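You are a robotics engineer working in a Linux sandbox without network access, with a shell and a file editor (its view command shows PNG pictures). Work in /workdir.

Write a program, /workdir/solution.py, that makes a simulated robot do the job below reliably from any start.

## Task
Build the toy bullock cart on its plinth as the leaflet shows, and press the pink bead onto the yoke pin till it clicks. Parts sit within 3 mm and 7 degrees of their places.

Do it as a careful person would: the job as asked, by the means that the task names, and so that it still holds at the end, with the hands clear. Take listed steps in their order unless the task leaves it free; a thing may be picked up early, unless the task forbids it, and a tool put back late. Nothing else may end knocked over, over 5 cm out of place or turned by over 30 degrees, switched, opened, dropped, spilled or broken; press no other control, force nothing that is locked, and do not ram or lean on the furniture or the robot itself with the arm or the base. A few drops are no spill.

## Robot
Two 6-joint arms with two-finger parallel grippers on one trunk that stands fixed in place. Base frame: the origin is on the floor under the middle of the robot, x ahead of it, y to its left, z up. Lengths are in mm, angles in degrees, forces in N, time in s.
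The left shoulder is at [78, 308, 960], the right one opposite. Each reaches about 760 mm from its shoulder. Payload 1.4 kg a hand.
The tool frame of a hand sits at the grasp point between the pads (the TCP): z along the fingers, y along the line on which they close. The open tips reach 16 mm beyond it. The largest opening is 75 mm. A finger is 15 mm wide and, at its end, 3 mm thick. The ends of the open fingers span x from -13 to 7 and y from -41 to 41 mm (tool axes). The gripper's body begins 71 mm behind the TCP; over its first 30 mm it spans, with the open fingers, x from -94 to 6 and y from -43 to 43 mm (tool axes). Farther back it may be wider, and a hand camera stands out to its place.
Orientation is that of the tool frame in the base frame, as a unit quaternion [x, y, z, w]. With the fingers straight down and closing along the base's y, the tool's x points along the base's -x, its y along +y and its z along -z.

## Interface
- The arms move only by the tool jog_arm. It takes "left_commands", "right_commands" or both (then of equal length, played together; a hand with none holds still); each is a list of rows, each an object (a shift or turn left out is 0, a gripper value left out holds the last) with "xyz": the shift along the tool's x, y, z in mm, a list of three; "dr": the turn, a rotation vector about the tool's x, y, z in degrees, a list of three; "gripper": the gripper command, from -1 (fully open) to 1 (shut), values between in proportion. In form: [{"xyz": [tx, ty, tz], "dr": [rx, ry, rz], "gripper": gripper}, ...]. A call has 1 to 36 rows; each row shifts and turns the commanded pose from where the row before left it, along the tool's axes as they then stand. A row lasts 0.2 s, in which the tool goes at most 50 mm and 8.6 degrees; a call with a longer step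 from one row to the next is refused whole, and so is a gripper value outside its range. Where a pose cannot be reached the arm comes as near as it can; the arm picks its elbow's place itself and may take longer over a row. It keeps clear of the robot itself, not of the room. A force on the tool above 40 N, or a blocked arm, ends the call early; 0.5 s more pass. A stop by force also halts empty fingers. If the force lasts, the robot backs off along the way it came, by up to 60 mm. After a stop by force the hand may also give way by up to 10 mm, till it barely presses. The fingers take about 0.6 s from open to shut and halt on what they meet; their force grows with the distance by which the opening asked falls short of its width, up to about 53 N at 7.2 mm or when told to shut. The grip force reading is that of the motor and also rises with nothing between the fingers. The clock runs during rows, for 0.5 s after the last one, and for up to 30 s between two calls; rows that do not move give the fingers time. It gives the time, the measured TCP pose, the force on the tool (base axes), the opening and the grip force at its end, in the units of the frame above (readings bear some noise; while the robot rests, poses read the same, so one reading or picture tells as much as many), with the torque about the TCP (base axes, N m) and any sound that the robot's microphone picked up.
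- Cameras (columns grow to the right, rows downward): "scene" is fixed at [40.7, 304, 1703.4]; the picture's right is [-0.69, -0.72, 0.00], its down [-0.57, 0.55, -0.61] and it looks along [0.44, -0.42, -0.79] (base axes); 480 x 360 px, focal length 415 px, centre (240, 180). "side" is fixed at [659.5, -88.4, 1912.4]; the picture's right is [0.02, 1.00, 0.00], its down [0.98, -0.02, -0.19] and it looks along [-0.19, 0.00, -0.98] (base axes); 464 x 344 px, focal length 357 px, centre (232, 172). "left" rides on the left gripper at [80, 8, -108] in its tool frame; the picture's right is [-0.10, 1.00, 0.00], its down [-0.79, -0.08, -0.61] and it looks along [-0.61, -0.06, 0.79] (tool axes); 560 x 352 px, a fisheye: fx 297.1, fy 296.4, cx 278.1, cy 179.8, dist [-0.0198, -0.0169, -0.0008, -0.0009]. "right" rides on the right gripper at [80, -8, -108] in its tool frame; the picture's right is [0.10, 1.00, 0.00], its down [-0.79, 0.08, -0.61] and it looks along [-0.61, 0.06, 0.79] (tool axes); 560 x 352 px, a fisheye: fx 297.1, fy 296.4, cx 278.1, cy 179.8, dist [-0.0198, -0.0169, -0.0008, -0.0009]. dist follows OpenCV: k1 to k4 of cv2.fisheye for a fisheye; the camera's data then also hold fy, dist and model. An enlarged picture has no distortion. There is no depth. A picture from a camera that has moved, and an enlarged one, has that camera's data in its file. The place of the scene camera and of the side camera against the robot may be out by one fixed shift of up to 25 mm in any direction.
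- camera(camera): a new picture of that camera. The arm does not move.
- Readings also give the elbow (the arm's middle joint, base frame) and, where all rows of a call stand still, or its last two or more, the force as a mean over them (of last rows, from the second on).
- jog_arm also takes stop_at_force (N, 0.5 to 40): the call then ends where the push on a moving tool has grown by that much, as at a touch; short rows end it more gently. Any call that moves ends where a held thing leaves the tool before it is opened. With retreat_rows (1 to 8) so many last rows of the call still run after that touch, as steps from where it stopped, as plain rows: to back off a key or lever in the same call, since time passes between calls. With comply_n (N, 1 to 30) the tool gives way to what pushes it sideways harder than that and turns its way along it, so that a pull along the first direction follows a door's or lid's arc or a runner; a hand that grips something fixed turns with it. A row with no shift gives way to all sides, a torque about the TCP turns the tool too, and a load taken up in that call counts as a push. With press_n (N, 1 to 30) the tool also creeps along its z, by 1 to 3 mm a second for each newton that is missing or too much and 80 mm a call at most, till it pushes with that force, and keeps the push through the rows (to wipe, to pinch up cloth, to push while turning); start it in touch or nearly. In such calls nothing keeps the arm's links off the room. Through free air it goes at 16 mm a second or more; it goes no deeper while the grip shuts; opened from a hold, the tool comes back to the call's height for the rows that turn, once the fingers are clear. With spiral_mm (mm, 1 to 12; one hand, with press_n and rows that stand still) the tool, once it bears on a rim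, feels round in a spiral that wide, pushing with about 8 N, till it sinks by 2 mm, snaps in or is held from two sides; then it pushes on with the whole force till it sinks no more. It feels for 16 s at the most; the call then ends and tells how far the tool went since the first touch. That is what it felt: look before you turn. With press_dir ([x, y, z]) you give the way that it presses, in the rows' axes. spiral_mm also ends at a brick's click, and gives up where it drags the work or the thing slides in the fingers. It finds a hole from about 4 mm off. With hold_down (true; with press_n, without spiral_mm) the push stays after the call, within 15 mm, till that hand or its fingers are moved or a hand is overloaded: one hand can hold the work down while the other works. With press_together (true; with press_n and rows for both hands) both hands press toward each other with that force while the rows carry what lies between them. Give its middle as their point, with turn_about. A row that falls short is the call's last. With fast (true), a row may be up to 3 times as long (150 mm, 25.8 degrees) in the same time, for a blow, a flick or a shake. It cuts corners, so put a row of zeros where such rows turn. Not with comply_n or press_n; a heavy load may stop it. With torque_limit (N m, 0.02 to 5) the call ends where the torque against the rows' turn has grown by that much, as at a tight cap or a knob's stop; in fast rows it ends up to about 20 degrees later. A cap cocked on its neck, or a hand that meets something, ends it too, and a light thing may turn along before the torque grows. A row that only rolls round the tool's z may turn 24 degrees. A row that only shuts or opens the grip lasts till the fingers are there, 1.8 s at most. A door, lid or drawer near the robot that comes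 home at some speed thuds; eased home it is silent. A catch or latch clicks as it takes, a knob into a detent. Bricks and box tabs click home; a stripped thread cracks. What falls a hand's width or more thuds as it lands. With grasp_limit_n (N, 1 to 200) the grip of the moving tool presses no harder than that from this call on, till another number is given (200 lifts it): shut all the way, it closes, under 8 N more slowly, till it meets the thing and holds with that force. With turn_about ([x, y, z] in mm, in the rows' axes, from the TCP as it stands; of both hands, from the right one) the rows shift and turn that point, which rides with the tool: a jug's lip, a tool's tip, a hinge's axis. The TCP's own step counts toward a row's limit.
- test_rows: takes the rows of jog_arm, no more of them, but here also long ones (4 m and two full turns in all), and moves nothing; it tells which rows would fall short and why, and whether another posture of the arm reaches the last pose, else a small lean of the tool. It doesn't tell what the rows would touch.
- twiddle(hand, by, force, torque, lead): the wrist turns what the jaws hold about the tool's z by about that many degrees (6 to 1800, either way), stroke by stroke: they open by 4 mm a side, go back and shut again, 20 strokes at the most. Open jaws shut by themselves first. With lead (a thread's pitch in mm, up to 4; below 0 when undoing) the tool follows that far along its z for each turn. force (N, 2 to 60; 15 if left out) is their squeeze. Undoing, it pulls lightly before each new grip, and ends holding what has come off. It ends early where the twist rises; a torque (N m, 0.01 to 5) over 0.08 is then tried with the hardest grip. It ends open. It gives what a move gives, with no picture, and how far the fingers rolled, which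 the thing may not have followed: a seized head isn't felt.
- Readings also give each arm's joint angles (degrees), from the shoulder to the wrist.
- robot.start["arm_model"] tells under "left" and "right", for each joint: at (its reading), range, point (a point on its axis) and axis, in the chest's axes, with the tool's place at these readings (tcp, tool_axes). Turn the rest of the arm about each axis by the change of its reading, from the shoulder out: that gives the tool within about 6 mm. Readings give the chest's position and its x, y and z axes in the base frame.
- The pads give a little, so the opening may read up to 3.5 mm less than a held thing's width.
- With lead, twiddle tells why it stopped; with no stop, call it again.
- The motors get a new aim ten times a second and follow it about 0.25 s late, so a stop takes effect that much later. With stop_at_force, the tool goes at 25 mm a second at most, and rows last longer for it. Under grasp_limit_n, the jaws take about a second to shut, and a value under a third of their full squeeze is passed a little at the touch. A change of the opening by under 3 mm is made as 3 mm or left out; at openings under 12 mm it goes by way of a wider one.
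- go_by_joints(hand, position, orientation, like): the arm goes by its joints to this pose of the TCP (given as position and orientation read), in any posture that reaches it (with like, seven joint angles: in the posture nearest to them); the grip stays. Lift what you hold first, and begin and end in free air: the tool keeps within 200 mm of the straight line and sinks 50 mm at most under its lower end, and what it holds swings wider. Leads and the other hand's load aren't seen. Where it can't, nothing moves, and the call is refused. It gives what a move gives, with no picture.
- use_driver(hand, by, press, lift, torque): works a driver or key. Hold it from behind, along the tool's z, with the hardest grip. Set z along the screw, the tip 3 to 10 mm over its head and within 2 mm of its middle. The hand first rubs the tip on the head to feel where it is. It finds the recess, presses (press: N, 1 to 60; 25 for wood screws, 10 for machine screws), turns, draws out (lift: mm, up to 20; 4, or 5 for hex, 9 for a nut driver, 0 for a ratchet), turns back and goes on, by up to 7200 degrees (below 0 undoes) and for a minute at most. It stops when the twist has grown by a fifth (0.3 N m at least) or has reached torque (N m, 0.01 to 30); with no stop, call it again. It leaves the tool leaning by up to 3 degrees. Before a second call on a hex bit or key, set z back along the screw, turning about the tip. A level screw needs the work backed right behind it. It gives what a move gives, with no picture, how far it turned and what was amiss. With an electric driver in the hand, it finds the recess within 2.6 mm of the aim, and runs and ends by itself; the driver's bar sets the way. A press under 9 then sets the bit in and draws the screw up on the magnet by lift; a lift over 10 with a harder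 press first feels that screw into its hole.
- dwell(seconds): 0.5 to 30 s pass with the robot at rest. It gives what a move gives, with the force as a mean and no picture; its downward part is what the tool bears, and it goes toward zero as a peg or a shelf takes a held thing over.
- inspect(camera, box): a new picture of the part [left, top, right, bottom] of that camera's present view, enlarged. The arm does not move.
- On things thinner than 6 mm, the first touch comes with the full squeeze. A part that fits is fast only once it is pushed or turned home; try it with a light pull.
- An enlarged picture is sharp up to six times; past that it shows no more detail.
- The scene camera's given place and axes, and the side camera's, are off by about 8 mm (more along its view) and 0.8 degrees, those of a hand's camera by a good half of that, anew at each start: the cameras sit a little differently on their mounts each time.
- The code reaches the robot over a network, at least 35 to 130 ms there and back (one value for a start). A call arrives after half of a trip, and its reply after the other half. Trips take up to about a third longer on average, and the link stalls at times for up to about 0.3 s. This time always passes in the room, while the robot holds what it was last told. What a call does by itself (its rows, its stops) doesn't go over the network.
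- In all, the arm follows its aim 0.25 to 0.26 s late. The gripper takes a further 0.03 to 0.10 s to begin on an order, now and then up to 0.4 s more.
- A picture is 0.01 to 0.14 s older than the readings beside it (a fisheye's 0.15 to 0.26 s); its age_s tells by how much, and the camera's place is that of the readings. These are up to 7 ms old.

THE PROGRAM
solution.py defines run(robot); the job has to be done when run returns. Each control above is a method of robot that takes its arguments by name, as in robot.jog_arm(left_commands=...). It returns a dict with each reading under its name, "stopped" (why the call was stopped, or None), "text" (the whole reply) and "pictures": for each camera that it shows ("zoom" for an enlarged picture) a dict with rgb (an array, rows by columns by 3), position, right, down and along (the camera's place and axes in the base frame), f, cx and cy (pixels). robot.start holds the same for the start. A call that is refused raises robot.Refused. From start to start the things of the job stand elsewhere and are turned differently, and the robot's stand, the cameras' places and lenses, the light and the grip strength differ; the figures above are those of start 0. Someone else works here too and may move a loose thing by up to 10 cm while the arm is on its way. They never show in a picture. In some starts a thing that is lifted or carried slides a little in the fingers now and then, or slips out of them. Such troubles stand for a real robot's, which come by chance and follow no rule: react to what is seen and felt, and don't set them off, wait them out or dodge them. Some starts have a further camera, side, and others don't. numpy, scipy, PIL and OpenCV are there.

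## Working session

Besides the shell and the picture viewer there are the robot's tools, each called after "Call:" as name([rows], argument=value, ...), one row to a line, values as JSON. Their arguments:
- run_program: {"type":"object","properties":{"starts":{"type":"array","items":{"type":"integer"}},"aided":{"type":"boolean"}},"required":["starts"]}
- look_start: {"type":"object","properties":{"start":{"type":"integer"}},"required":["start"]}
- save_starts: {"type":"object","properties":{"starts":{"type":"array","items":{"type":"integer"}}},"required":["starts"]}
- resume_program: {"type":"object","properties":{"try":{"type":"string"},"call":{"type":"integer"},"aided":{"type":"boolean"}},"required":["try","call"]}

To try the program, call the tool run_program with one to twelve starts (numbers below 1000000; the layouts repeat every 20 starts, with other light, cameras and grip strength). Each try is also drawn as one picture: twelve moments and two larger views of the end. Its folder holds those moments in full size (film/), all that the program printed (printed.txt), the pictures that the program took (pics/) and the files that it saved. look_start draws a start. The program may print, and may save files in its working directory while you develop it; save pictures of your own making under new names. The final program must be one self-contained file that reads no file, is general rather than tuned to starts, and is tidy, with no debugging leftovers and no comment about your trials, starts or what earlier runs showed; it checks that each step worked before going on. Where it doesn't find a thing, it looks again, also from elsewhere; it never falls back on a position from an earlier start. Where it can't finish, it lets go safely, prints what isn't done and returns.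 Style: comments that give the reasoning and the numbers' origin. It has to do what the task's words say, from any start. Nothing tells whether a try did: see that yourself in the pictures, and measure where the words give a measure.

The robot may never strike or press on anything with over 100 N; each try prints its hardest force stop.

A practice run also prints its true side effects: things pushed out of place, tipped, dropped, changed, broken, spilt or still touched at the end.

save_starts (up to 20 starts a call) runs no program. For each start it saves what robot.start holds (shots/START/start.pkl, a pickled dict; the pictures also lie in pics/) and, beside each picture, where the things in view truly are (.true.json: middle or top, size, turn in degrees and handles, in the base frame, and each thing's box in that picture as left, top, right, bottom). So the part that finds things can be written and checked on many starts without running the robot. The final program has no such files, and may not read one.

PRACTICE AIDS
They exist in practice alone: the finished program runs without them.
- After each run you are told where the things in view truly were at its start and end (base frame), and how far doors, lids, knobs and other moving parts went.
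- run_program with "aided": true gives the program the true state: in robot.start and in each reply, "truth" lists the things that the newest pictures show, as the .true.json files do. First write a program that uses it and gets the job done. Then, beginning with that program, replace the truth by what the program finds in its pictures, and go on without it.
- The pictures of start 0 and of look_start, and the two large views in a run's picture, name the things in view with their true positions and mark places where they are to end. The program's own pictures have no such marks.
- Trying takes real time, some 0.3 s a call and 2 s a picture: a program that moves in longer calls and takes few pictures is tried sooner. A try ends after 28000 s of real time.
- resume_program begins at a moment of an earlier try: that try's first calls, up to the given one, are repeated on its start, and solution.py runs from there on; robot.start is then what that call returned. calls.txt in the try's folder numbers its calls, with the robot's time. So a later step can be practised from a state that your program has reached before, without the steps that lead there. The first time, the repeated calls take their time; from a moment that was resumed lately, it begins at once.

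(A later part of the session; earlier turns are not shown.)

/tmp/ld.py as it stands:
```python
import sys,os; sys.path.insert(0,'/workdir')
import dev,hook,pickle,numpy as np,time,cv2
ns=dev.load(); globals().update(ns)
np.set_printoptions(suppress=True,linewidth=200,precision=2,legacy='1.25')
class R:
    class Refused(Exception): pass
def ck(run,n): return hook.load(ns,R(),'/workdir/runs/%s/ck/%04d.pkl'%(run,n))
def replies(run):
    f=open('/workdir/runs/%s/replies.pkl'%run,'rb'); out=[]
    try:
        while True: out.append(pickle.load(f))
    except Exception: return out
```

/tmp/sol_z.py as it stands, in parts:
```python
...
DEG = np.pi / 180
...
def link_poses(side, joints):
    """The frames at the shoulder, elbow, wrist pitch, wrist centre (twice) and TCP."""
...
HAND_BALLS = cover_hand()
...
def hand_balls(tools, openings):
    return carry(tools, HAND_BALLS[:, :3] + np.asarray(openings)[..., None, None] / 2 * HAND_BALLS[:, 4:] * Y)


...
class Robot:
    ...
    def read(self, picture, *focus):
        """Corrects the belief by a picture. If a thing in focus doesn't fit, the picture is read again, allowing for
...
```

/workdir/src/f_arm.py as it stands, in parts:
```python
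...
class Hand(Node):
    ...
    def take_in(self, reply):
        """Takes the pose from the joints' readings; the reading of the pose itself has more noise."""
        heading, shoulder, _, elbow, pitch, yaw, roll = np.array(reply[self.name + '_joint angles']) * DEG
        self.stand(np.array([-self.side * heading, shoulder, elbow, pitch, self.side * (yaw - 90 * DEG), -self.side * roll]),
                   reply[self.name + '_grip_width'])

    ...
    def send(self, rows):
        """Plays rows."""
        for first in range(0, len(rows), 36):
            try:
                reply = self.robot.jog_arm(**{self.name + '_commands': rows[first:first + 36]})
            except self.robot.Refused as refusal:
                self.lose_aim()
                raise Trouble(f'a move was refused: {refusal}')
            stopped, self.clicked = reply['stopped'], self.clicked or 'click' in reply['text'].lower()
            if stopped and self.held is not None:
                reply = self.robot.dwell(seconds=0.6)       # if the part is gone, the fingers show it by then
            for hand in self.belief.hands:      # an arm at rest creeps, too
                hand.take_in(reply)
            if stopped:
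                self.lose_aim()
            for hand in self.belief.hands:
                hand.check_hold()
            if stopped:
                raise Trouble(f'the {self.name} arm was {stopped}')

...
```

```bash
cd /workdir; cat src/h_move.py
```

```text
# ---------------------------------------------------------------- getting about, and looking

def around(point, radius):
    return point + radius * SPREAD_OUT


class Robot:
    """Both arms and all cameras, with what is known of the things."""

    PARKED = np.array([75, -5, 95, 80, 0, 0]) * DEG       # the left hand up and out to its side
    APART = 60      # a little nearer to each other, the robot holds the arms back by itself

    def __init__(self, robot):
        self.world = World()
        self.hands = [Hand(self.world, robot, name) for name in ('left', 'right')]
        self.cameras = [Camera(self.world, robot, name) for name in ('scene', 'side') if name in robot.start['pictures']]
        self.not_at = {name: [] for name in self.world.kinds}      # places that looked right from afar, and weren't

    def other(self, hand):
        return self.hands[hand is self.hands[0]]

    @staticmethod
    def balls(hand, joints, opening):
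        """The balls that cover an arm and what it holds, in each of these postures."""
        centres, radii = arm_balls(hand.side, joints, np.full(len(joints), opening))
        tools = link_poses(hand.side, joints)[-1]
        if hand.held is not None:
            points = hand.held.shape.points
            points = np.vstack([points[(steps(100, 1) * len(points)).astype(int)], hand.held.shape.extremes[::2]])
            centres = np.hstack([centres, carry(tools @ hand.held.local, points)])
            radii = np.r_[radii, np.full(len(points), 2)]
        return carry(hand.true_pose(tools) @ inverse(tools), centres), radii

    def gaps_between_arms(self, hand, joints, others=()):
        """For each posture, the gap to the other arm as it stands and in the other postures given."""
        other = self.other(hand)
        (mine, radii), (theirs, their_radii) = (
            (centres[:, few], radii[few]) for centres, radii in (
                self.balls(hand, joints, OPEN), self.balls(other, np.array([other.joints, *others]), other.width))
            for few in [(radii > 10) | (np.arange(len(radii)) % 6 == 0)])
        gaps = [(cdist(mine.reshape(-1, 3), centres) - their_radii).min(1) for centres in theirs]
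        return (np.min(gaps, 0).reshape(len(joints), -1) - radii).min(1)

    def way_to(self, hand, goal, opening):
        """Postures that lead to the goal clear of all things, by raising the arm at either end if need be. The other
        arm is in the way only if it holds something. Returns the room to spare, the path and all postures along it."""
        room, best = Room(self.world, hand.held), (-np.inf,)
        detours = [(first, last, 0) for first, last in sorted(itertools.product((0, 6, 13, 22, 34), repeat=2), key=sum)]
        for first, last, aside in detours + [(up, up, aside) for aside in (20, 40) for up in (0, 13)]:
            ends = [joints + DEG * np.array([hand.side * aside, -up, 0, 0, 0, 0])
                    for joints, up in ((hand.joints, first), (goal, last)) if up or aside]
            path = [hand.joints, *np.clip(np.reshape(ends, (-1, 6)), LOWEST - 5 * DEG, HIGHEST), goal]
            joints = np.vstack([np.linspace(a, b, int(abs(b - a).max() / (2 * DEG)) + 2) for a, b in zip(path, path[1:])])
            centres, radii = self.balls(hand, joints, max(opening, hand.width))
            gaps = room.gaps(centres, radii)
            if self.other(hand).held is not None:
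                gaps = np.minimum(gaps, self.gaps_between_arms(hand, joints) - self.APART + Room.FAR)
            # Near its ends a way can't be clearer than they are.
            travel = np.r_[0, np.cumsum(np.linalg.norm(np.diff(centres[:, 0], axis=0), axis=1))]
            needed = np.minimum(np.minimum(gaps[0] + 0.15 * travel, gaps[-1] + 0.15 * (travel[-1] - travel)), Room.FAR) - 4
            if (gaps - needed).min() > best[0]:
                best = (gaps - needed).min(), path[1:], joints
            if best[0] >= 0:
                break
        return best

    def travel(self, hand, goal, opening=None, elbow_room=50):
        """Takes an arm through free air to a posture. The other arm makes way, and leaves it that much room there."""
        if not np.all(np.isfinite(goal)):
            raise Trouble('the place is out of reach')
        _, path, joints = self.way_to(hand, goal, hand.width if opening is None else opening)
        gaps = self.gaps_between_arms(hand, joints)
        if gaps.min() < min(self.APART, gaps[0] - 5) or gaps[-1] < self.APART + elbow_room:
            self.park(self.other(hand))
        hand.go(path, opening=opening)

    def park(self, hand):
        """Takes an empty hand out of the way; a part is never carried beyond the table."""
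        goal = self.PARKED * (hand.side, 1, 1, 1, 1, 1)
        if hand.held is None and abs(goal - hand.joints).max() > 5 * DEG:
            hand.go(self.way_to(hand, goal, hand.width)[1])

    def viewpoints(self, hand, target, distances, steep, others):
        """For each direction of sight, the handiest posture in which the arm is clear of all else, with its cost."""
        azimuth, down, distance, roll = (grid.ravel() for grid in np.meshgrid(
            np.arange(-180, 180, 15) * DEG, np.arange(12, 90, 11) * DEG, distances, np.arange(0, 360, 30) * DEG, indexing='ij'))
        # The fingers fill one half of the picture, so the target goes into the other half.
        cameras = (shift(target) @ turn(Z, azimuth) @ turn(Y, down + 90 * DEG) @ turn(Z, roll)
                   @ shift(-distance[:, None] * Z) @ turn(X, -(10 + distance / 40) * DEG))
        joints = hand.joints_for(cameras @ inverse(hand.camera.local))
        costs = np.nan_to_num(strain(joints) + ((down / DEG - steep) / 25) ** 2 + (distance - distances[0]) / 150
                              + 0.6 * np.linalg.norm(joints - hand.joints, axis=-1), nan=np.inf, posinf=np.inf)
        by_roll = costs.reshape(-1, 12)
        usable = np.flatnonzero(by_roll < np.sort(by_roll)[:, 3:4])
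        if len(usable) and self.other(hand).held is not None:
            usable = usable[self.gaps_between_arms(hand, joints[usable], others) > self.APART + 5]
        if len(usable):
            usable = usable[Room(self.world).gaps(*self.balls(hand, joints[usable], OPEN)) > 22]
        best = {(azimuth[k], down[k]): k for k in usable[np.argsort(-costs[usable])]}
        return [(costs[k], hand, joints[k]) for k in best.values()]

    def rank_views(self, hands, target, distances, steep, judge=None, sights=(), others=()):
        """Postures of these hands, if empty, in which the camera looks at the target from about that steeply above
        (degrees), best first. The judge tells the cost of what a camera would see; earlier lines of sight are shunned."""
        options = sum((self.viewpoints(hand, target, distances, steep, others) for hand in hands if hand.held is None), [])
        ranked, real = [], self.world.remember()
        for cost, hand, joints in sorted(options, key=lambda option: option[0])[:60]:
            if cost < min([option[0] for option in ranked], default=np.inf) or len(ranked) < 4:
                hand.stand(joints, OPEN)
                sight = unit(target - hand.camera.pose()[:3, 3])
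                cost += sum(5 * np.exp(-(angle_between(sight, other) / (30 * DEG)) ** 2) for other in sights)
                ranked.append((cost + (0 if judge is None else judge(hand.camera)), hand, joints, sight))
                self.world.restore(real)
        return sorted(ranked, key=lambda option: option[0])

    def take_view(self, ranked, sights):
        """Goes to the first of these views to which there is a clear way. Returns its camera, or None."""
        for _, hand, joints, sight in ranked[:8]:
            if self.way_to(hand, joints, OPEN)[0] > -8:
                self.travel(hand, joints, OPEN, 0)
                sights.append(sight)
                return hand.camera

    def view(self, things, points, distances, steep, sights):
        """Brings a hand's camera to where a picture of these points shows most of these things."""
        def judge(camera):
            shown = [min(1, e.worth.sum() / 30) for e in self.world.edges(camera.preview(points), things, 50)]
            return 8 * (1 - sum(shown) / len(things))

        target = (points.min(0) + points.max(0)) / 2
        return self.take_view(self.rank_views(self.hands, target, distances, steep, judge if things else None, sights), sights)

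    def look(self, camera, points, *focus):
        return self.read(camera.zoom(points), *focus)

    def read(self, picture, *focus):
        """Corrects the belief by a picture. If a thing in focus doesn't fit, the picture is read again, allowing for
        a small and then a large jolt. The picture then tells each thing's support."""
        world, camera = self.world, picture.camera
        things = [thing for thing in world.scenery if isinstance(thing, Thing) and (not focus or thing.large or any(
            np.linalg.norm(thing.middle() - other.middle()) < other.shape.reach + 60 for other in focus))]
        things += [finger for hand in self.hands for finger in hand.fingers if camera.hand is not None]
        before, best, strays = world.remember(), -np.inf, []
        for jolt in (0, 1, 3):
            for hand in self.hands:     # the joints have some play even at rest
                hand.wander(0.7 + 12 * jolt ** 2 * (hand is camera.hand or hand.held in focus))
            for thing in strays:
                thing.jolt(jolt)
            edges = world.track(picture, things)
            support = {e.thing: e.support for e in edges}
            worth = sum(support.get(thing, world.FAIR) for thing in focus) - 0.03 * jolt
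            if worth > best:
                best, picture.support, after = worth, support, world.remember()
                picture.edges, picture.jolt = edges, jolt  # DEV
            world.restore(before)
            strays += [thing for thing in focus if support.get(thing, 1) < thing.good - 0.05 * (jolt > 0) and thing not in strays]
            if all(picture.support.get(thing, 1) >= thing.good - 0.07 * (jolt > 0) for thing in focus):
                break
        world.restore(after)
        return picture

    def allowed(self, thing):
        """Where a thing can be: the trays stand to either side, the leaflet behind."""
        low, high = {'left tray': ((280, 50), (800, 570)), 'right tray': ((280, -600), (800, -80)), 'plinth': ((230, -350), (800, 300)),
                     'leaflet': ((680, -500), (1100, 500))}.get(thing.name, ((200, -750), (850, 750)))

        def allowed(points):
            fine = np.all((points[..., :2] > low) & (points[..., :2] < high), -1)
            if not thing.large:
                fine = fine & self.world.on_table(points, (8, 40))
            for place in self.not_at[thing.name]:
                fine = fine & (np.linalg.norm((points - place)[..., :2], axis=-1) > 18)
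            return fine
        return allowed

    def seek_in(self, pictures, things):
        world = self.world
        all_odds = [Odds(picture, world.scenery) for picture in pictures]
        for thing in things:
            if thing not in world.scenery and world.find(thing, all_odds, self.allowed(thing)):
                # Of a tray, a look from afar is enough.
                thing.checked = thing.large and thing is not world.plinth
                if thing.large:
                    for picture in pictures:
                        world.track(picture, [other for other in world.scenery if other.rides_on(thing)])

    @staticmethod
    def patch(x, y, half_x, half_y):
        return np.array([(x + a, y + b, z) for a in (-half_x, half_x) for b in (-half_y, half_y) for z in (TABLE_TOP, TABLE_TOP + 60)])

    def search(self, things):
        """Seeks whichever of these things have no known place: with the fixed cameras, then from above with a hand."""
        world = self.world

        def missing():
            return [thing for thing in things if thing not in world.scenery]

        for camera in self.cameras:
            if missing():
                for hand in self.hands:
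                    self.park(hand)
                pictures = [self.look(camera, self.patch(520, y, 260, 250)) for y in (-400, -30, 340)]
                wide = camera.zoom(self.patch(620, 0, 400, 700) + 250 * np.outer(np.arange(8) == 7, Z))
                if world.table not in world.scenery:
                    world.see_table(pictures + [wide])
                    self.seek_in(pictures, [world.left_tray, world.right_tray, world.plinth])
                    self.seek_in([wide], [world.leaflet])
                if camera.name == 'scene':      # the things found so far have corrected the camera's place
                    world.see_table(pictures + [wide])
                self.seek_in(pictures, things)
        edge = world.table.pose()[0, 3] + world.table.shape.points[:, 0].min()
        places = [np.array([edge + x, y, TABLE_TOP + 20]) for x in (110, 330) for y in (-480, -240, 0, 240, 480)]
        while missing() and places:
            # The search spreads from where the thing was last seen or, at first, from the side where such parts are kept.
            first = missing()[0]
            hint = first.middle() if first.local[:3, 3].any() else (500, 350 if first.name in ('linchpin', 'bead') else -450, TABLE_TOP)
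            points = self.patch(*places.pop(np.argmin(np.linalg.norm(np.subtract(places, hint), axis=1)))[:2], 140, 150)
            camera = self.view([], points, (300, 360), 70, [])
            if camera is not None:
                self.seek_in([self.look(camera, points)], things)
        return not missing()

    def refind(self, thing, picture, radius):
        """Finds a thing anew near its believed place, however it may lie there."""
        world, place, before = self.world, thing.middle(), self.world.remember()
        end_for_end = shift(thing.shape.middle) @ turn(X, np.pi) @ shift(-thing.shape.middle)
        believed = [(None, thing.pose())] + [(None, thing.pose() @ end_for_end)] * thing.kind.round
        world.hide(thing)
        found = world.find(thing, [Odds(picture, world.scenery)],
                           lambda points: np.linalg.norm((points - place)[..., :2], axis=-1) < radius, believed)
        if not found:
            world.restore(before)
        thing.checked = found
        return found

    def spot(self, camera, thing, points):
        """Whether a thing shows about where it is believed to be; in doubt it is sought anew around there."""
        picture = self.look(camera, points, thing)
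        thing.support = picture.support.get(thing, 0)
        return (thing.support >= thing.good and self.world.overhang(thing) < 4) or self.refind(thing, picture, 20 + thing.shape.reach / 2)

    def inspect_closely(self, thing):
        """Whether the thing is near its believed place. One clear view is enough, or two poor ones that agree."""
        sights, places, reach = [], [], thing.shape.reach
        for _ in range(3):
            points = around(thing.middle(), reach + 40)
            camera = self.view([thing], points, reach + np.array([170, 240, 320]), 70 if thing.parent is None else 50, sights)
            if camera is None:
                break
            if (self.spot(camera, thing, points) if thing.large else self.refind(thing, self.look(camera, points), 45)
                    ) or self.refind(thing, self.look(camera, around(thing.middle(), reach + 120)), 150):
                agrees = any(np.linalg.norm(thing.middle() - place) < 5 for place in places)
                if thing.support > thing.good - (0.12 if agrees else 0.03):
                    return True
                places.append(thing.middle())
            elif not places and (thing.parent is None or len(sights) > 1):
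                break
        return False

    def locate(self, thing):
        """Makes sure, from near by, where and how a thing lies."""
        if isinstance(thing.parent, Thing):
            self.locate(thing.parent)
        for _ in range(5):
            if thing in self.world.scenery and thing.checked:
                return
            if not self.search([thing]):
                break
            thing.checked = self.inspect_closely(thing)
            if not thing.checked:
                self.not_at[thing.name].append(thing.middle())
                self.world.lose(thing)
        self.not_at[thing.name] = []
        if not (thing in self.world.scenery and thing.checked):
            raise Trouble(f'the {thing.name} is nowhere to be seen')
```

```bash
cd /workdir; cat src/b_parts.py src/e_world.py
```

```text
# ---------------------------------------------------------------- what things look like
# Sizes in mm, measured in enlarged pictures of the parts.

# Usual colour (RGB), and how much brightness and hue vary with the light (as logarithms).
PAINTS = {
    'unknown': (90, 90, 90, 1.2, 0.6),
    'table': (82, 102, 119, 0.4, 0.1),
    'tray': (157, 119, 79, 0.3, 0.09),
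    'maroon': (84, 42, 34, 0.35, 0.15),
    'black': (30, 22, 20, 0.5, 0.17),
    'hole': (50, 26, 13, 0.5, 0.4),
    'peg': (165, 128, 86, 0.35, 0.11),
    'orange': (215, 113, 44, 0.25, 0.2),
    'red': (130, 42, 28, 0.35, 0.28),
    'yellow': (160, 118, 33, 0.35, 0.27),
    'green': (50, 92, 49, 0.35, 0.2),
    'blue': (49, 69, 119, 0.35, 0.2),
    'pink': (176, 68, 107, 0.35, 0.2),
    'white': (186, 175, 159, 0.3, 0.08),
    'paper': (180, 170, 159, 0.3, 0.08),
    'brass': (100, 80, 42, 0.5, 0.22),
    'skin': (145, 85, 50, 0.3, 0.15),
    'grey': (66, 63, 62, 0.6, 0.08),
}
PAINT_NUMBER = {name: number for number, name in enumerate(PAINTS)}

TABLE_TOP = 740
TRAY_HEIGHT = 16
PLINTH_HALF = np.array([138, 64])
SLAB, POST_TOP = ~15.50, ~66.00          # heights of the plinth's top and of its posts
POCKET_X, POCKET_Y, POCKET_FLOOR = ~62.00, ~38.00, ~9.50
BED_X = ~-71.60                        # where the middle of the bed lies on the plinth
PEG_X = ~51.40                         # the plinth's pegs, from the middle of the bed
DECK, DECK_HALF = ~8.98, np.array([60, 30])       # thickness of the bed, and half its length and width
STAKE_X, STAKE_Y, RIDER_X = ~43.98, ~22.50, ~22.01
AXLE_Z, PIN_Y = ~-7.65, ~59.42            # the axle's height, and the cross holes in it
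HUB, BOLSTER = ~9.90, ~30.08             # half the length of a hub, and of the block that it rests against
YOKE_X, POLE_TOP, SEAT_TOP = ~165.10, ~8.35, ~14.24
STAKE_TOP = ~39.83
BACK = ~47.55                          # height of the axis of a bullock's body


def peg(length, radius=2.5):
    """The profile of a peg with a pointed end, up to the shoulder at height 0."""
    return [(0, -length, 'peg'), (~1.38, -length, 'peg'), (radius, ~1.46 - length, 'peg'), (radius, 0, 'peg')]


def plinth_shape():
    (long, wide), half_x, half_y = PLINTH_HALF, ~35.50, ~13.50
    back, front = POCKET_X - half_x, POCKET_X + half_x
    solids = [box('maroon', (-long, back), (-wide, wide), (0, SLAB)), box('maroon', (front, long), (-wide, wide), (0, SLAB)),
              box('maroon', (back, front), (-wide, wide), (0, POCKET_FLOOR))]
    for ys in ((-wide, -POCKET_Y - half_y), (half_y - POCKET_Y, POCKET_Y - half_y), (POCKET_Y + half_y, wide)):
        solids.append(box('maroon', (back, front), ys, (POCKET_FLOOR, SLAB)))
    for side, zs in itertools.product((1, -1), ((~0.08, ~1.70), (~10.88, ~12.29))):       # lines of the painted band
        solids.append(box('peg', (-135, 135), (side * wide, side * (wide + 0.05)), zs))
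    for x in (BED_X - PEG_X, BED_X + PEG_X):
        solids.append(Lathe('black', [(~9.19, SLAB), (~7.63, ~21.39), (~5.84, ~39.26), (~7.64, ~58.57), (~7.95, POST_TOP),
                                      (2.6, POST_TOP), (2.6, ~73.13, 'peg'), (1.5, 74.7, 'peg'), (0, 74.7, 'peg')], shift(x, 0, 0)))
    solids.append(Lathe('black', [(~6.29, SLAB), (~4.41, ~22.24), (~2.87, ~38.53), (~4.60, ~58.88), (~5.61, POST_TOP), (0, POST_TOP)],
                        shift(BED_X + YOKE_X, 0, 0)))
    return Shape(solids, 1.5, 3)


def bed_shape():
    (long, wide), pole, block, seat, stub, pin = DECK_HALF, ~5.12, ~7.51, ~3.01, ~4.87, ~2.46
    solids = [box('orange', (-long, long), (-wide, wide), (0, DECK)),
              box('orange', (long, 234 - long), (-pole, pole), (0, POLE_TOP)),
              box('maroon', (-block, block), (-BOLSTER, BOLSTER), (~-15.82, 0)),
              box('peg', (YOKE_X - seat, YOKE_X + seat), (-seat, seat), (POLE_TOP, SEAT_TOP)),
              Lathe('peg', [(pin, SEAT_TOP), (pin, ~23.26), (1.6, 25), (0, 25)], shift(YOKE_X, 0, 0))]
    for side in (1, -1):
        solids += [Lathe('peg', [(stub, BOLSTER), (stub, ~68.39), (3, 71), (0, 71)], along(side * Y, (0, 0, AXLE_Z))),
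                   mouth((0, side * PIN_Y, AXLE_Z + stub - 0.1), ~2.08)]
        solids += [mouth((x, y, DECK), ~2.91) for x, y in ((side * PEG_X, 0), (side * RIDER_X, 0), (0, side * STAKE_Y),
                                                        (STAKE_X, side * STAKE_Y), (-STAKE_X, side * STAKE_Y))]
    return Shape(solids)


def wheel_shape():
    inner, side, tyre, outer, bore, nose, belly = ~33.83, ~3.97, ~2.99, ~41.34, ~6.40, ~8.27, ~10.69
    shoulder, lip = ~2.41, ~40.26
    solids = [Lathe('red', [(inner, -side), (lip, -side), (outer, -tyre), (outer, tyre, 'black'), (lip, side), (inner, side),
                            (inner, -side)]),
              Lathe('green', [(bore, -HUB), (nose, -HUB), (belly, -shoulder), (belly, shoulder), (nose, HUB), (bore, HUB),
                              (bore, -HUB)])]
    for angle in np.arange(8) * 45 * DEG:
        way = np.array([np.cos(angle), np.sin(angle), 0])
        solids.append(rod('yellow', 10 * way, inner * way, ~2.17))
    return Shape(solids, 1.5)


def linchpin_shape():
    pin, length, top = ~1.88, ~10.96, ~18.18
    return Shape([Lathe('brass', [(0, -length), (~0.42, -length), (pin, ~-9.94), (pin, 0), (~4.73, 0), (~5.62, ~1.41), (~5.93, ~13.45),
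                                  (~3.97, top), (0, top)])], 0.6, 1.5)


def stake_shape(paint):
    return Shape([Lathe(paint, peg(9) + [
        (~5.78, 0), (~5.82, ~3.99), (~4.70, ~7.69, 'black'), (~5.61, ~11.70), (~5.86, ~26.07), (~4.90, ~31.95), (~5.48, ~35.53, 'black'),
        (~5.53, ~35.59), (~6.02, STAKE_TOP), (~2.39, STAKE_TOP), (~2.59, ~48.97, 'peg'), (~0.62, 52, 'peg'), (0, 52, 'peg')])], 0.8, 2)


def churn_shape():
    return Shape([Lathe('blue', peg(9) + [
        (~7.89, 0), (~12.12, ~5.63), (~13.70, ~13.89), (~13.38, ~16.99, 'white'), (~12.13, ~21.99), (~5.98, ~30.43), (~6.81, ~35.01),
        (~9.11, ~39.53), (~9.47, ~45.95), (0, 47)])])


def driver_shape():
    top = ~64.45
    return Shape([Lathe('white', peg(9) + [
        (~10.92, 0), (~11.96, ~5.98), (~10.42, ~20.04), (~10.28, ~23.86, 'pink'), (~10.98, ~34.04), (~4.96, ~40.92), (~7.18, ~43.78, 'skin'),
        (~7.97, ~53.33, 'skin'), (~8.98, ~53.08, 'pink'), (~12.15, ~57.24, 'pink'), (~9.76, top, 'pink'), (0, top, 'pink')])])


def bead_shape():
    top = ~19.07
    return Shape([Lathe('pink', [(0, 0), (~2.69, 0, 'hole'), (~6.39, 0), (~7.58, ~3.48), (~7.47, ~13.99), (~6.07, ~15.77), (~3.43, top),
                                 (0, top)])], 0.6, 1.5)


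def rail_shape():
    return Shape([box('green', (-56, 56), (-6, 6), (0, 8))] + [mouth((x, 0, 8), ~2.75) for x in (-STAKE_X, 0, STAKE_X)])


def yoke_shape():
    long, wide, high, hole = ~57.81, ~5.70, ~6.67, ~3.33
    return Shape([box('blue', (-long, long), (-wide, wide), (0, high)), box('hole', (-hole, hole), (-hole, hole), (high, high + 0.04))])


def bullock_shape():
    long, wide, base = ~34.40, ~13.03, ~6.64
    solids = [box('green', (-long, long), (-wide, wide), (0, base)),
              Lathe('white', [(0, ~-37.72), (~7.62, ~-36.77), (~12.35, ~-31.29), (~13.70, ~-17.76), (~14.11, ~-15.85, 'yellow'),
                              (~14.15, ~2.20, 'red'), (~13.64, ~4.06, 'yellow'), (~13.68, ~17.03), (~12.15, ~24.72), (0, ~37.16)],
                    along(X, (0, 0, BACK))),
              ball('white', (~13.16, 0, ~62.35), ~7.78),
              rod('white', (~20.85, 0, ~49.59), (~45.58, 0, ~54.70), ~7.92, ~7.30),
              Lathe('white', [(0, ~-1.93), (~3.97, 0), (~8.46, ~7.07), (~5.07, ~23.40), (~4.36, ~27.40, 'black'), (0, 24, 'black')],
                    along((1, 0, ~-0.62), (~44.94, 0, ~60.72))),
              rod('black', (~-39.39, 0, ~49.51), (~-39.58, 0, ~25.95), 1.3)]
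    for side in (1, -1):
        horn = [(~48.12, side * ~4.40, ~62.57), (~48.11, side * ~10.83, ~68.79), (~48.07, side * ~11.20, ~77.50), (~49.17, side * ~6.34, 85)]
        solids += [rod('orange', horn[i], horn[i + 1], 2.6 - 0.6 * i, 2 - 0.6 * i) for i in range(3)]
        solids += [Lathe('white', [(~3.75, base), (~3.55, ~10.47, 'black'), (~2.95, ~19.56), (~5.59, 42)], shift(x, side * ~6.98, 0))
                   for x in (~19.90, ~-24.00)]
    return Shape(solids, 1.3)


# The trays: origin in the middle of the top; x runs from the near edge to the far one.
LEFT_HOLES = [(~-110.05, ~65.11), (~-110.04, ~0.04)]
RIGHT_HOLES = [(~-85.12, ~-49.90), (~-85.26, ~-108.16)]
BED_AT = (65, 60, 20)
WHEELS_AT = [(-50, 65.5, 29.2), (-50, -59.5, 29.2)]
STAKES_AT = [(x, y, 0) for x in (-105.5, -55.5) for y in (105, 55, 5)]       # the first and the last are yellow
RAILS_AT = [(-0.5, 63, 8), (44.5, 63, 8)]
YOKE_AT = (89.5, 63.5, 8)
TRAY_HALF = np.array([140, 135])


def tray_shape(holes, radius, battens):
    return Shape([box('tray', *np.outer(TRAY_HALF, (-1, 1)), (-TRAY_HEIGHT, 0))] + [mouth((x, y, 0), radius) for x, y in holes]
                 + [box('tray', xs, (y - 3, y + 3), (0, height)) for xs, y, height in battens], 2, 4)


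def left_tray_shape():
    return tray_shape(LEFT_HOLES, ~2.48, [((~29.78, ~100.30), y, BED_AT[2]) for y in (~26.59, ~97.05)])


def right_tray_shape():
    return tray_shape(RIGHT_HOLES, ~3.26, [((~-18.69, ~108.78), y, YOKE_AT[2]) for y in (~40.96, ~85.80)])


# A finger in tool axes, with its pad at y = 0. Each level is z, then the spans in x and in y.
FINGER = np.array([(-71, -85, 7, 3, 23), (-56.2, -69.3, 8.5, 3.2, 22.5), (-12.8, -31.8, 8, 0.85, 5.9), (14.6, -7.2, 7, 0, 2.4),
                   (16, -3.4, 4.7, 0, 1.8)])


def finger_spans(z):
    return [np.interp(z, FINGER[:, 0], span) for span in FINGER.T[1:]]


def finger_shape(side):
    rings = [[(x, side * y, level[0]) for x in level[1:3] for y in level[3:]] for level in FINGER]
    return Shape([Block('grey', low + high) for low, high in zip(rings, rings[1:])], 1, 3)


def palm_shape():
    """The gripper's body, with the camera on its stalk and the motor that rolls it."""
    return Shape([box('grey', (-94, 6), (-50, 50), (-90, -71)), rod('grey', (-44, 0, -90), (-44, 0, -200), 29),
                  box('grey', (-20, 76), (-9, 9), (-124, -114))], 8, 8)


def leaflet_shape():
    """A board that leans back on a stand. The origin is the middle of its lower edge."""
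    wide, back, high = ~210.00, ~143.00, ~270.00
    return Shape([Block('paper', [(x + thick, y, z) for x, z in ((0, 0), (back, high)) for thick in (0, 3) for y in (-wide, wide)]),
                  box('paper', (3, ~190.00), (-wide, wide), (0, 3))], 4, 8)


# ---------------------------------------------------------------- the things of the job

class Kind:
    """A shape with the ways in which it comes to rest, each as its own direction that then points up (it may be put
    down in the first few, the steady ones), its number of equal positions about z, and where it can be pinched."""

    ROUND = 24

    def __init__(self, shape, rests, steady=1, folds=1, pinches=(), yaws=np.arange(0, 360, 15), flips=(0,)):
        self.shape, self.pinches, self.grasps, self.round = shape, pinches, None, folds == self.ROUND
        self.copies = np.vstack([turn(Z, np.arange(folds) * 2 * np.pi / folds) @ turn(X, flip * DEG) for flip in flips])
        rests = [inverse(along(up)) if abs(unit(up)[2]) < 1 else turn(X, np.arccos(up[2])) for up in rests]
        turns = [turn(Z, DEG * yaws[:1 if self.round and abs(rest[2, 2]) > 0.999 else None]) @ rest for rest in rests]
        self.turns, self.steady_turns = np.vstack(turns), np.vstack([some[::2] for some in turns[:steady]])


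def lying(degrees):
    """The upward direction of a turned part that lies with its top end raised by that angle."""
    return np.cos(degrees * DEG), 0, np.sin(degrees * DEG)


def pinches_round(axis, point, across, cost=0.0):
    """Pinches (point, line of closing, cost) all round a turned stretch."""
    return [(point, turn(axis, angle * DEG)[:3, :3] @ across, cost) for angle in range(0, 180, 15)]


BY_EDGES = 5     # the cost of such a pinch


def bar_pinches(places, height):
    """A bar is best held by two faces; if the arm can't reach so, two opposite edges will do."""
    return [((x, 0, height / 2), (0, np.cos(angle * DEG), np.sin(angle * DEG)), cost + BY_EDGES * (angle % 90 > 0)) for x, cost in places
            for angle in (0, 90, 12, -12, 22, -22, 32, -32)]


def make_kinds():
    askew, bar, endless, neck = np.arange(-18, 19, 6), [Z, Y, -Y, -Z], Kind.ROUND, unit((24.7, 0, 5.1))

    def turned(shape, rests, steady, *heights):
        return Kind(shape, rests, steady, endless, [((0, 0, z), Y, cost) for z, cost in heights])

    return {
        'leaflet': Kind(leaflet_shape(), [Z], yaws=askew),
        'left tray': Kind(left_tray_shape(), [Z], yaws=askew),
        'right tray': Kind(right_tray_shape(), [Z], yaws=askew),
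        'plinth': Kind(plinth_shape(), [Z], 1, 1, pinches_round(Z, (BED_X + PEG_X, 0, 61), Y), np.arange(0, 360, 10)),
        'bullock': Kind(bullock_shape(), [Z, Y, -Y, (-0.79, 0, 0.62)], 3, 1,
                        [pinch for x in (-24, -12, -3, 8) for pinch in pinches_round(X, (x, 0, BACK), Y, -min(x + 12, 0) / 8)]
                        + pinches_round(neck, (37, 0, 52.9), Y, 4)[::2] + [((x, y, 3.3), Z, 4) for x in (-2, 30) for y in (-6, 6)]
                        + [((x, y, 21), X if y else Y, 4) for x in (19.9, -24) for y in (-7, 0, 7)]),
        'bed': Kind(bed_shape(), [(-0.09, 0, 1), Z, -Z], 1, 1, [((x, 0, DECK / 2), Y, 0) for x in (-20, 20)]
                    + [pinch for y in (-46, 46) for pinch in pinches_round(Y, (0, y, AXLE_Z), X, 3)]),
        'wheel': Kind(wheel_shape(), [lying(80), lying(-80), X], 2, endless, [((37, 0, 0), Z, 0)], flips=(0, 180)),
        'linchpin': turned(linchpin_shape(), [lying(0), Z, -Z, lying(22)], 1, (9, 0)),
        'driver': turned(driver_shape(), [lying(0), Z, -Z], 1, (57.5, 0.3), (31, 0), (9, 0.5)),
        'churn': turned(churn_shape(), [lying(-8), Z, -Z, lying(28)], 1, (42.5, 0), (14.5, 0.3)),
        'red stake': turned(stake_shape('red'), [lying(0), Z], 1, (34, 0), (22, 0.2)),
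        'yellow stake': turned(stake_shape('yellow'), [lying(0), Z], 1, (34, 0), (22, 0.2)),
        'rail': Kind(rail_shape(), bar, 3, 2, bar_pinches([(0, 0), (10, 0.3), (30, 1)], 8)),
        'yoke': Kind(yoke_shape(), bar, 3, 2, bar_pinches([(12, 0.5), (17, 0), (34, 1)], 6.7)),
        'bead': turned(bead_shape(), [lying(0), Z, lying(78), -Z], 3, (9.5, 0)),
    }


class Thing(Node):
    def __init__(self, world, name):
        self.kind = world.kinds[name]
        super().__init__(world, name, self.kind.shape)
        self.homes = []         # (tray, pose on it): where such a part is kept
        self.seats = []         # (base, pose on it): where it belongs
        self.checked = True     # false while its pose is only a guess from afar
        self.support = 0.0      # the share of its edges that showed when it was last found
        self.large = self.shape.reach > 140         # plinth, trays and leaflet, which can only stand flat on the table
        self.good = world.GOOD - 0.08 * (name in ('bullock', 'plinth', 'bed'))      # many of their edges are faint
        self.grips = []         # (hand, grasp): how it has been taken so far

    def jolt(self, size):
        """Allows for a push: what lies loose slides and turns; what is held or fitted may tilt, too."""
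        if self.parent is None:
            level = 0.03 if self.large else 0.4
            self.loosen(size * np.array([level, level, 1]) * 150 / (60 + self.shape.reach), size * np.array([2.5, 2.5, level]))
        else:
            self.loosen(2.5 * size, 1.2 * size)


class World(Belief):
    """All things on the table, and how they are found in pictures."""

    def __init__(self):
        super().__init__()
        self.kinds, self.hands = make_kinds(), []
        self.table = Node(self, 'table')
        self.leaflet, self.left_tray, self.right_tray, self.plinth = (
            Thing(self, name) for name in ('leaflet', 'left tray', 'right tray', 'plinth'))

        left, right, across = self.left_tray, self.right_tray, turn(Z, -90 * DEG)
        self.parts = []
        for name, tray, pose in (
                [('bed', left, shift(BED_AT) @ across)]
                + [('wheel', left, shift(place) @ along(X)) for place in WHEELS_AT]
                + [('red stake' if 0 < k < 5 else 'yellow stake', right, shift(place)) for k, place in enumerate(STAKES_AT)]
                + [('rail', right, shift(place) @ across) for place in RAILS_AT] + [('yoke', right, shift(YOKE_AT) @ across)]):
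            self.parts.append(Thing(self, name))
            self.parts[-1].homes = [(tray, pose)]
            self.parts[-1].put(tray, pose, 1.5, np.array([1.2, 1.2, 0.4]))
        self.bed, self.racked = self.parts[0], list(self.parts)
        self.plinth_place, self.plinth_stops = np.eye(4), []        # where it is to stand, and where it may on the way
        for name, tray, holes in (('bullock', None, []), ('bullock', None, []), ('driver', right, RIGHT_HOLES),
                                  ('churn', right, RIGHT_HOLES), ('bead', None, []), ('linchpin', left, LEFT_HOLES),
                                  ('linchpin', left, LEFT_HOLES)):
            self.parts.append(Thing(self, name))
            self.parts[-1].homes = [(tray, shift(*hole, 0)) for hole in holes]

    def named(self, name):
        return [part for part in self.parts if part.name == name]

    def hide(self, thing):
        self.scenery = [other for other in self.scenery if not other.rides_on(thing)]

    def lose(self, thing):
        """A thing that isn't where it was believed to be has no place till it is found again."""
        self.hide(thing)
        thing.hand_over(None)
        thing.checked = False

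    def ground(self, points):
        """The height of what lies under the points: table, tray, plinth or bed."""
        height = np.full(points.shape[:-1], float(TABLE_TOP))
        for slab, half, top in ((self.left_tray, TRAY_HALF, 0), (self.right_tray, TRAY_HALF, 0), (self.plinth, PLINTH_HALF, SLAB),
                                (self.bed, DECK_HALF, DECK)):
            if slab in self.scenery and (slab is not self.bed or slab.parent is not None):
                height[np.all(abs(carry(inverse(slab.pose()), points)[..., :2]) < half, -1)] = slab.pose()[2, 3] + top
        return height

    def settle(self, shape, poses):
        """The poses, raised or lowered till the shape just touches the ground."""
        points = carry(poses, shape.extremes)
        ground = TABLE_TOP if shape.reach > 140 else self.ground(points)
        return shift((ground - points[..., 2]).max(-1)[..., None] * Z) @ poses

    def overhang(self, thing):
        """How far a loose thing's middle lies beyond all that it could rest on. From one side, a turned part looks
        much the same whether it leans toward the camera or away; only a pose that it can keep is likely."""
        points = carry(thing.pose(), thing.shape.points)
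        heights = np.maximum(points[:, 2] - self.ground(points), 0)
        feet = points[heights < heights.min() + 1.5 + 0.15 * thing.shape.reach] - thing.middle()
        return max(0, -(feet[:, :2] @ unit(SPREAD_OUT[::9, :2]).T).max(0).min()) * (thing.parent is None)

    def on_table(self, points, margins):
        """Whether the points lie over the table, at least that far from its near edge and from its sides."""
        low, high = self.table.shape.points.min(0)[:2] + margins, self.table.shape.points.max(0)[:2] - margins
        points = carry(inverse(self.table.pose()), points)[..., :2]
        return np.all((points > low) & (points < high), -1)

    def see_table(self, pictures):
        """Takes the rectangle round all large blue patches before the robot for the table; its near edge sets the direction."""
        points = []
        for picture in pictures:
            hue = opponent(picture.reduced(2).rgb)[..., 1:]
            blue = cv2.morphologyEx(np.uint8(np.all((hue < (-0.05, -0.07)) & (hue > -0.5), -1)), cv2.MORPH_OPEN, np.ones((5, 5)))
            _, labels, sizes, _ = cv2.connectedComponentsWithStats(blue)
            for label in np.flatnonzero(sizes[1:, 4] > 0.02 * blue.size):
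                patch = picture.level_points(2 * np.argwhere(labels == label + 1)[:, ::-1] + 0.5, TABLE_TOP)
                if np.mean(np.all(abs(patch[:, :2] - (600, 0)) < (250, 500), 1)) > 0.1:
                    points.append(patch)
        points = np.vstack(points)
        points = points[(abs(points[:, 0] - 550) < 350) & (abs(points[:, 1]) < 900)]
        poses = shift(0, -50, TABLE_TOP) @ turn(Z, np.arange(-10, 10, 0.5) * DEG)
        points = carry(inverse(poses), points[ConvexHull(points[:, :2]).vertices])
        best = np.argmax(points[..., 0].min(1))
        (near, right, _), left = points[best].min(0), points[best, :, 1].max()
        self.table.shape = Shape([box('table', (near, near + 900), (right, left), (-1, 0))], 50, 100)
        self.place(self.table, None, poses[best], 0, 0)

    def place(self, thing, parent, local, degrees, mm):
        """Enters a thing as found there, with the parts that are racked on it or fitted to it."""
        thing.put(parent, local, degrees, mm)
        self.hide(thing)
        self.scenery += [thing] + [part for part in self.parts if part is not thing and part.rides_on(thing)]

    def try_out(self, thing, odds, parent, local):
        """Enters a thing at a guessed pose and fits it to the picture. Returns the share of its edges found."""
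        picture = odds.picture
        if parent is not None:
            self.place(thing, parent, local, 2, np.array([0.5, 0.5, 0.3]))
        elif thing.large:
            self.place(thing, None, local, np.array([0.1, 0.1, 8]), np.array([40, 40, 0.1]))
        else:
            # Near the edge of a tray it may well lean on that edge.
            uneven = np.ptp(self.ground(thing.shape.reach * SPREAD_OUT + carry(local, thing.shape.middle))) > 0
            self.place(thing, None, local, np.array([14, 14, 20] if uneven else [4, 4, 20]), np.array([25, 25, 5 if uneven else 1.2]))
        group = [other for other in self.scenery if other.rides_on(thing)]
        pixels = thing.shape.reach * picture.focal / picture.project(thing.middle())[1]
        moved = np.zeros(len(self.spread))
        for size in [size for size in (4, 2) if pixels > 25 * size]:
            moved = self.fit(picture.reduced(size), group, self.spread, moved, [(4, 3, 2.5, 2), (2.5, 2, 1.5)], 150)[0]
        _, self.spread, edges = self.fit(picture, group, self.spread, moved, [(3, 2.5, 2), (2, 1.5, 1.2)], 250)
        return sum(e.support * e.worth.sum() for e in edges) / (sum(e.worth.sum() for e in edges) + 2)

    def find(self, thing, all_odds, allowed, believed=()):
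        """Seeks a thing in these pictures, at the allowed points, and enters it if it is there."""
        shape, guesses = thing.shape, []
        for odds in all_odds:
            for seed in odds.seeds(shape, allowed, 2 if thing.large else 5):
                guesses += [(score, odds, None, pose) for score, pose in odds.best_poses(
                    shape, thing.kind.turns, seed, lambda poses: self.settle(shape, poses), 3)]
            for base, local in [*thing.homes, *thing.seats, *believed]:
                pose = local if base is None else base.pose() @ local
                if (base is None or base in self.scenery) and allowed(carry(pose, shape.middle)):
                    guesses.append((1.2 * odds.score(shape, pose[None], 1)[0], odds, base, local))
        before, best, least = self.remember(), (0, None), 0.12 * np.median([shape.face(way)[2] for way in (50, 100, 150)])
        for score, odds, parent, local in sorted(guesses, key=lambda guess: -guess[0])[:5 if thing.large else 15]:
            if 0.55 * score > best[0]:      # else it could hardly win
                thing.support = support = self.try_out(thing, odds, parent, local)
                merit = odds.score(shape, thing.pose()[None], 0.5)[0] * support ** 3
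                DEBUG.append((thing.name, score, support, merit, thing.middle()))
                if support > self.FAIR + 0.05 and merit > least and self.on_table(thing.middle(), (-5, 20)):
                    # Of two poses that fit alike, the one in a rack or seat is the likelier.
                    merit *= max(0.4, 1 - self.overhang(thing) / 8) if parent is None else 1.3
                    if merit > best[0]:
                        best = merit, self.remember()
                self.restore(before)
        if best[0] > 0:
            self.restore(best[1])
            for odds in all_odds:
                odds.add([other for other in self.scenery if other.rides_on(thing)])
        return best[0] > 0


DEBUG = []
```

```bash
cd /workdir; python - <<'E'
exec(open('/tmp/ld.py').read())
import glob,re
def q(r,h):
    s=1 if h=='left' else -1
    a=np.array(r[h+'_joint angles'])*DEG
    return np.array([-s*a[0],a[1],a[3],a[4],s*(a[5]-90*DEG),-s*a[6]])
def near(h,j):
    s=1 if h=='left' else -1
    P=link_poses(s,j[None]); c=hand_balls(P[-1],np.array([30.]))[0]; rad=HAND_BALLS[:,3]
    a,b=P[0][0,:3,3],P[1][0,:3,3]
    t=np.clip((c-a)@(b-a)/np.sum((b-a)**2),0,1)
    d=np.linalg.norm(c-a-t[:,None]*(b-a),axis=1)-rad
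    k=d.argmin()
    chest=(np.maximum(c[:,0]-125,c[:,2]-965)-rad)
    return d[k].round(),t[k].round(2),HAND_BALLS[k,:3].round(),c[k].round(),chest.min().round()
out=[]
for d in sorted(glob.glob('runs/0[12]*_start*')):
    try: R=replies(d.split('/')[1])
    except Exception as e: continue
    for i,(n,k,r) in enumerate(R):
        if not isinstance(r,dict) or 'text' not in r: continue
        m=re.findall(r'(\w+) hand out of reach(.*)',r['text'])
        for h,msg in m: print(d,i,h,msg[30:],near(h,q(r,h)),(q(r,h)/DEG).round(), r['t']-R[i-1][2].get('t',0), [len(v) for v in k.values()], [x for x in r if 'reach' in x])
        if n=='jog_arm':
            for h in ('left','right'):
                if h+'_commands' in k: out.append((near(h,q(r,h)),d,i))
out.sort(key=lambda o:o[0][0])
for o in out[:12]: print(o)
E
```

```text
runs/027_start4 288 right  can: row 4 (row 4: the arm would meet the robot's body; short by 8.0 mm and 0.0 degrees) (250.0, 0.97, array([ -44.,    0., -166.]), array([216.,  86., 938.]), 35.0) [ 68.  43.  94.  38. -58.  52.] 1.3999999999999773 [7] ['right hand out of reach, approached as far as the arm can']
runs/027_start9 123 left  can: row 16 (row 16: the arm would meet the robot's body; short by 2.0 mm and 4.0 degrees) (49.0, 0.09, array([  84.,    6., -114.]), array([143., 298., 994.]), 8.0) [ 25. -10. 140.  48. -44.  -3.] 4.0 [36] ['left hand out of reach, approached as far as the arm can']
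((49.0, 0.09, array([  84.,    6., -114.]), array([143., 298., 994.]), 8.0), 'runs/027_start9', 123)
((53.0, 0.2, array([  84.,    6., -114.]), array([160., 314., 992.]), 14.0), 'runs/025_start2', 579)
((53.0, 0.07, array([  84.,    6., -114.]), array([142., 276., 991.]), 5.0), 'runs/027_start9', 124)
((97.0, 0.36, array([  84.,    6., -114.]), array([ 223.,  311., 1000.]), 77.0), 'runs/025_start2', 455)
((102.0, 0.0, array([ -44.,    0., -166.]), array([234., 327., 970.]), 55.0), 'runs/027_start9', 126)
((104.0, 0.26, array([  84.,    6., -114.]), array([212., 266., 994.]), 66.0), 'runs/025_start2', 507)
((105.0, 0.37, array([  84.,   -6., -114.]), array([ 101.,  438., 1060.]), -19.0), 'runs/023_start3', 391)
((107.0, 0.0, array([  84.,   -6., -114.]), array([ 180., -219.,  982.]), 28.0), 'runs/025_start2', 217)
((108.0, 0.61, array([  84.,   -6., -114.]), array([  95.,  428., 1133.]), 51.0), 'runs/023_start1', 115)
((108.0, 0.62, array([  84.,   -6., -114.]), array([  99.,  427., 1136.]), 54.0), 'runs/027_start4', 181)
((110.0, 0.63, array([  84.,   -6., -114.]), array([  99.,  428., 1138.]), 58.0), 'runs/022_start1', 1)
((110.0, 0.63, array([  84.,   -6., -114.]), array([  99.,  428., 1138.]), 58.0), 'runs/023_start1', 1)
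```

```bash
cd /workdir; cat dryall.sh; cat dry.py | head -80; for i in 8 17 18 19; do cat /tmp/dry_$i.txt | cut -c1-1500; done
```

```text
export OMP_NUM_THREADS=1 OPENBLAS_NUM_THREADS=1; cd /workdir
echo "$@" | tr ' ' '\n' | xargs -P2 -I{} sh -c 'python dry.py {} > /tmp/dry_{}.txt 2>&1'
for s in "$@"; do cat /tmp/dry_$s.txt; done
"""kinematic dry run: plans every step of a layout and teleports the parts"""
import sys,time; sys.path.insert(0,'/workdir')
import dev,numpy as np
NS=dev.load(); globals().update(NS); np.set_printoptions(suppress=True,linewidth=200,precision=2,legacy='1.25')
LL=dev.pk('/workdir/layouts'); OUT=[]
NS['log']=lambda *w: OUT.append(' '.join(map(str,w))) if w[0]=='plinth to' else None
KINDS=make_kinds(); NS['make_kinds']=lambda:KINDS
class Stub:
    class Refused(Exception): pass
    def __init__(s,start): s.start=dev.pk('/workdir/shots/%d/start'%start)
class Dry(Job):
    noise=1
    def __init__(s,start):
        super().__init__(Stub(start)); W=s.world; L=LL[start]; s.rng=np.random.default_rng(start); s.moves=0; s.fails=[]; s.total=0
        lo=L['tb'][1]; W.table.shape=Shape([box('table',(lo[0],lo[0]+900),(lo[1],lo[1]+1185),(-1,0))],50,100)
        for k,t in enumerate([W.table,W.leaflet,W.left_tray,W.right_tray,W.plinth]+W.parts):
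            pose=L[k][1] if k in L else shift(600,-400,756)
            if t in W.racked: pass
            else: t.parent=None; t.local=pose
            W.scenery.append(t)
    def locate(s,t): pass
    def survey(s): pass
    def bring(s,part,goals):
        text=''; t0=time.time()
        try:
            for _ in range(5):
                rest=Station(None,part.pose(),0 if part.parent is None else 12)
                for spare in (14,8):
                    route=Route(s.world,s.hands,part,goals,spare); choice=route.pick(rest)
                    if choice: break
                else:
                    a=route.table(rest,True).min(-1); b=np.array(route.tables[:len(route.goals)]).min(0)
                    raise Trouble('pick %s goal %s'%(np.isfinite(a).sum(1),np.isfinite(b).sum(1)))
                hand,width,grasp=choice; tool=part.pose()@grasp; s.moves+=1
                text+=' %s%.0f(%.0f)'%(hand.name[0].upper(),route.cost,angle_between(tool[:3,2],-Z)/DEG); s.total+=route.cost*(_==0)
                hand.stand(hand.joints_for(tool),width-1.3); part.grips.append((hand,grasp))
                err=turn(Y,s.rng.normal()*1.5*DEG*s.noise)@shift(s.rng.normal(size=3)*(1.2,0,1.2)*s.noise)
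                part.parent,part.local,hand.held=hand,err@inverse(grasp),part
                try: station,copy=route.put(hand)
                finally: hand.held=None
                tool=station.pose()@copy@inverse(part.local); q=hand.joints_for(tool)
                text+='>%s(%.0f e%.0f)'%('' if station in route.goals else 'via[%.0f %.0f %.1f]'%(*station.pose()[:2,3],station.pose()[2,2]),angle_between(tool[:3,2],-Z)/DEG,q[2]/DEG)
                part.parent=station.base; part.local=station.local@copy; hand.stand(s.PARKED*(hand.side,1,1,1,1,1),75)
                if goals is None or station in goals: return station
            raise Trouble('no nearer')
        except Trouble as e:
            text+=' FAIL '+str(e)[:40]; s.fails.append(part.name)
            if goals: part.parent=goals[0].base; part.local=goals[0].local; return goals[0]
            s.world.hide(part)
        finally: OUT.append('%s%s:%s'%(part.name.replace(' stake',''),'*'*(goals is None),text))
    def run(s):
        while True:
            name,step=s.next_step()
            if name=='check': return
            step()
if __name__=='__main__':
    for start in map(int,sys.argv[1:]):
        del OUT[:]; t=time.time(); job=Dry(start); job.run()
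        print('==',start,'moves',job.moves,'total %.0f'%job.total,'fails',job.fails,'%.0f s'%(time.time()-t)); print('  ',' | '.join(OUT),flush=True)
== 8 moves 22 total 83 fails ['bead'] 59 s
   plinth to [442.  -4. 740.] [  0.   0. -20.] cost 123 stay 246 of 96 | plinth: L0(6)>(3 e55) | bullock: R0(16)>(15 e71) | bullock: R27(49)>via[404 203 0.0](49 e66) L16(30)>via[530 144 1.0](60 e135) L0(18)>(18 e56) | bed: L2(6)>(5 e71) | wheel: L0(3)>(3 e75) | wheel: L0(6)>(18 e93) | linchpin: L22(12)>via[480 304 0.0](12 e91) L8(24)>(64 e90) | linchpin: L2(7)>(4 e63) | driver: R10(12)>(78 e139) | churn: R0(6)>(5 e65) | yellow: R1(18)>(16 e67) | yellow: R1(30)>(31 e97) | red: R0(6)>(6 e78) | red: R0(6)>(9 e69) | red: R0(6)>(7 e85) | red: R1(18)>(18 e69) | rail: R4(6)>(4 e72) | rail: R4(6)>(2 e87) | yoke: R7(30)>(33 e63) | bead: FAIL pick [0 0] goal [26 27]
== 17 moves 23 total 92 fails [] 55 s
   plinth to [392.  19. 740.] [  0.   0. -20.] cost 75 stay 157 of 75 | plinth: L0(6)>(8 e86) | bullock: R0(7)>(3 e69) | bullock: R34(54)>via[466 -403 0.0](48 e137) R14(48)>via[467 -353 1.0](45 e99) R0(16)>(17 e71) | bed: L0(6)>(8 e107) | wheel: L0(3)>(4 e95) | wheel: L0(3)>(0 e81) | linchpin: L4(6)>(3 e84) | linchpin: L1(6)>(7 e114) | driver: R4(48)>(41 e79) | churn: R6(34)>(67 e141) | yellow: R1(6)>(7 e65) | yellow: R1(30)>(29 e110) | red: R0(6)>(4 e83) | red: R0(6)>(7 e70) | red: R0(6)>(6 e94) | red: R1(6)>(5 e53) | rail: R3(6)>(8 e75) | rail: R3(6)>(7 e91) | yoke: R6(30)>(33 e81) | bead: L26(16)>via[480 290 0.0](11 e89) L7(36)>(55 e82)
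== 18 moves 22 total 103 fails [] 69 s
   plinth to [401.  58. 740.] [  0.   0. -89.] cost 176 stay 298 of 82 | plinth: L0(6)>(7 e97) | bullock: R0(6)>(9 e83) | bullock: R2(41)>(44 e97) | bed: L5(30)>(31 e134) | wheel: L0(3)>(5 e104) | wheel: L0(6)>(6 e83) | linchpin: L3(4)>(6 e76) | linchpin: L9(36)>(53 e144) | driver: R4(18)>(78 e128) | churn: R13(7)>via[480 -281 -0.1](7 e90) R5(44)>(54 e73) | yellow: L2(30)>(29 e124) | yellow: L7(54)>(53 e92) | red: R1(18)>(17 e68) | red: R2(30)>(29 e52) | red: L2(42)>(43 e126) | red: R2(30)>(29 e73) | rail: R5(30)>(28 e57) | rail: R15(28)>(28 e56) | yoke: R15(28)>(27 e58) | bead: L17(37)>via[479 312 1.0](42 e110) L2(6)>(17 e71)
```

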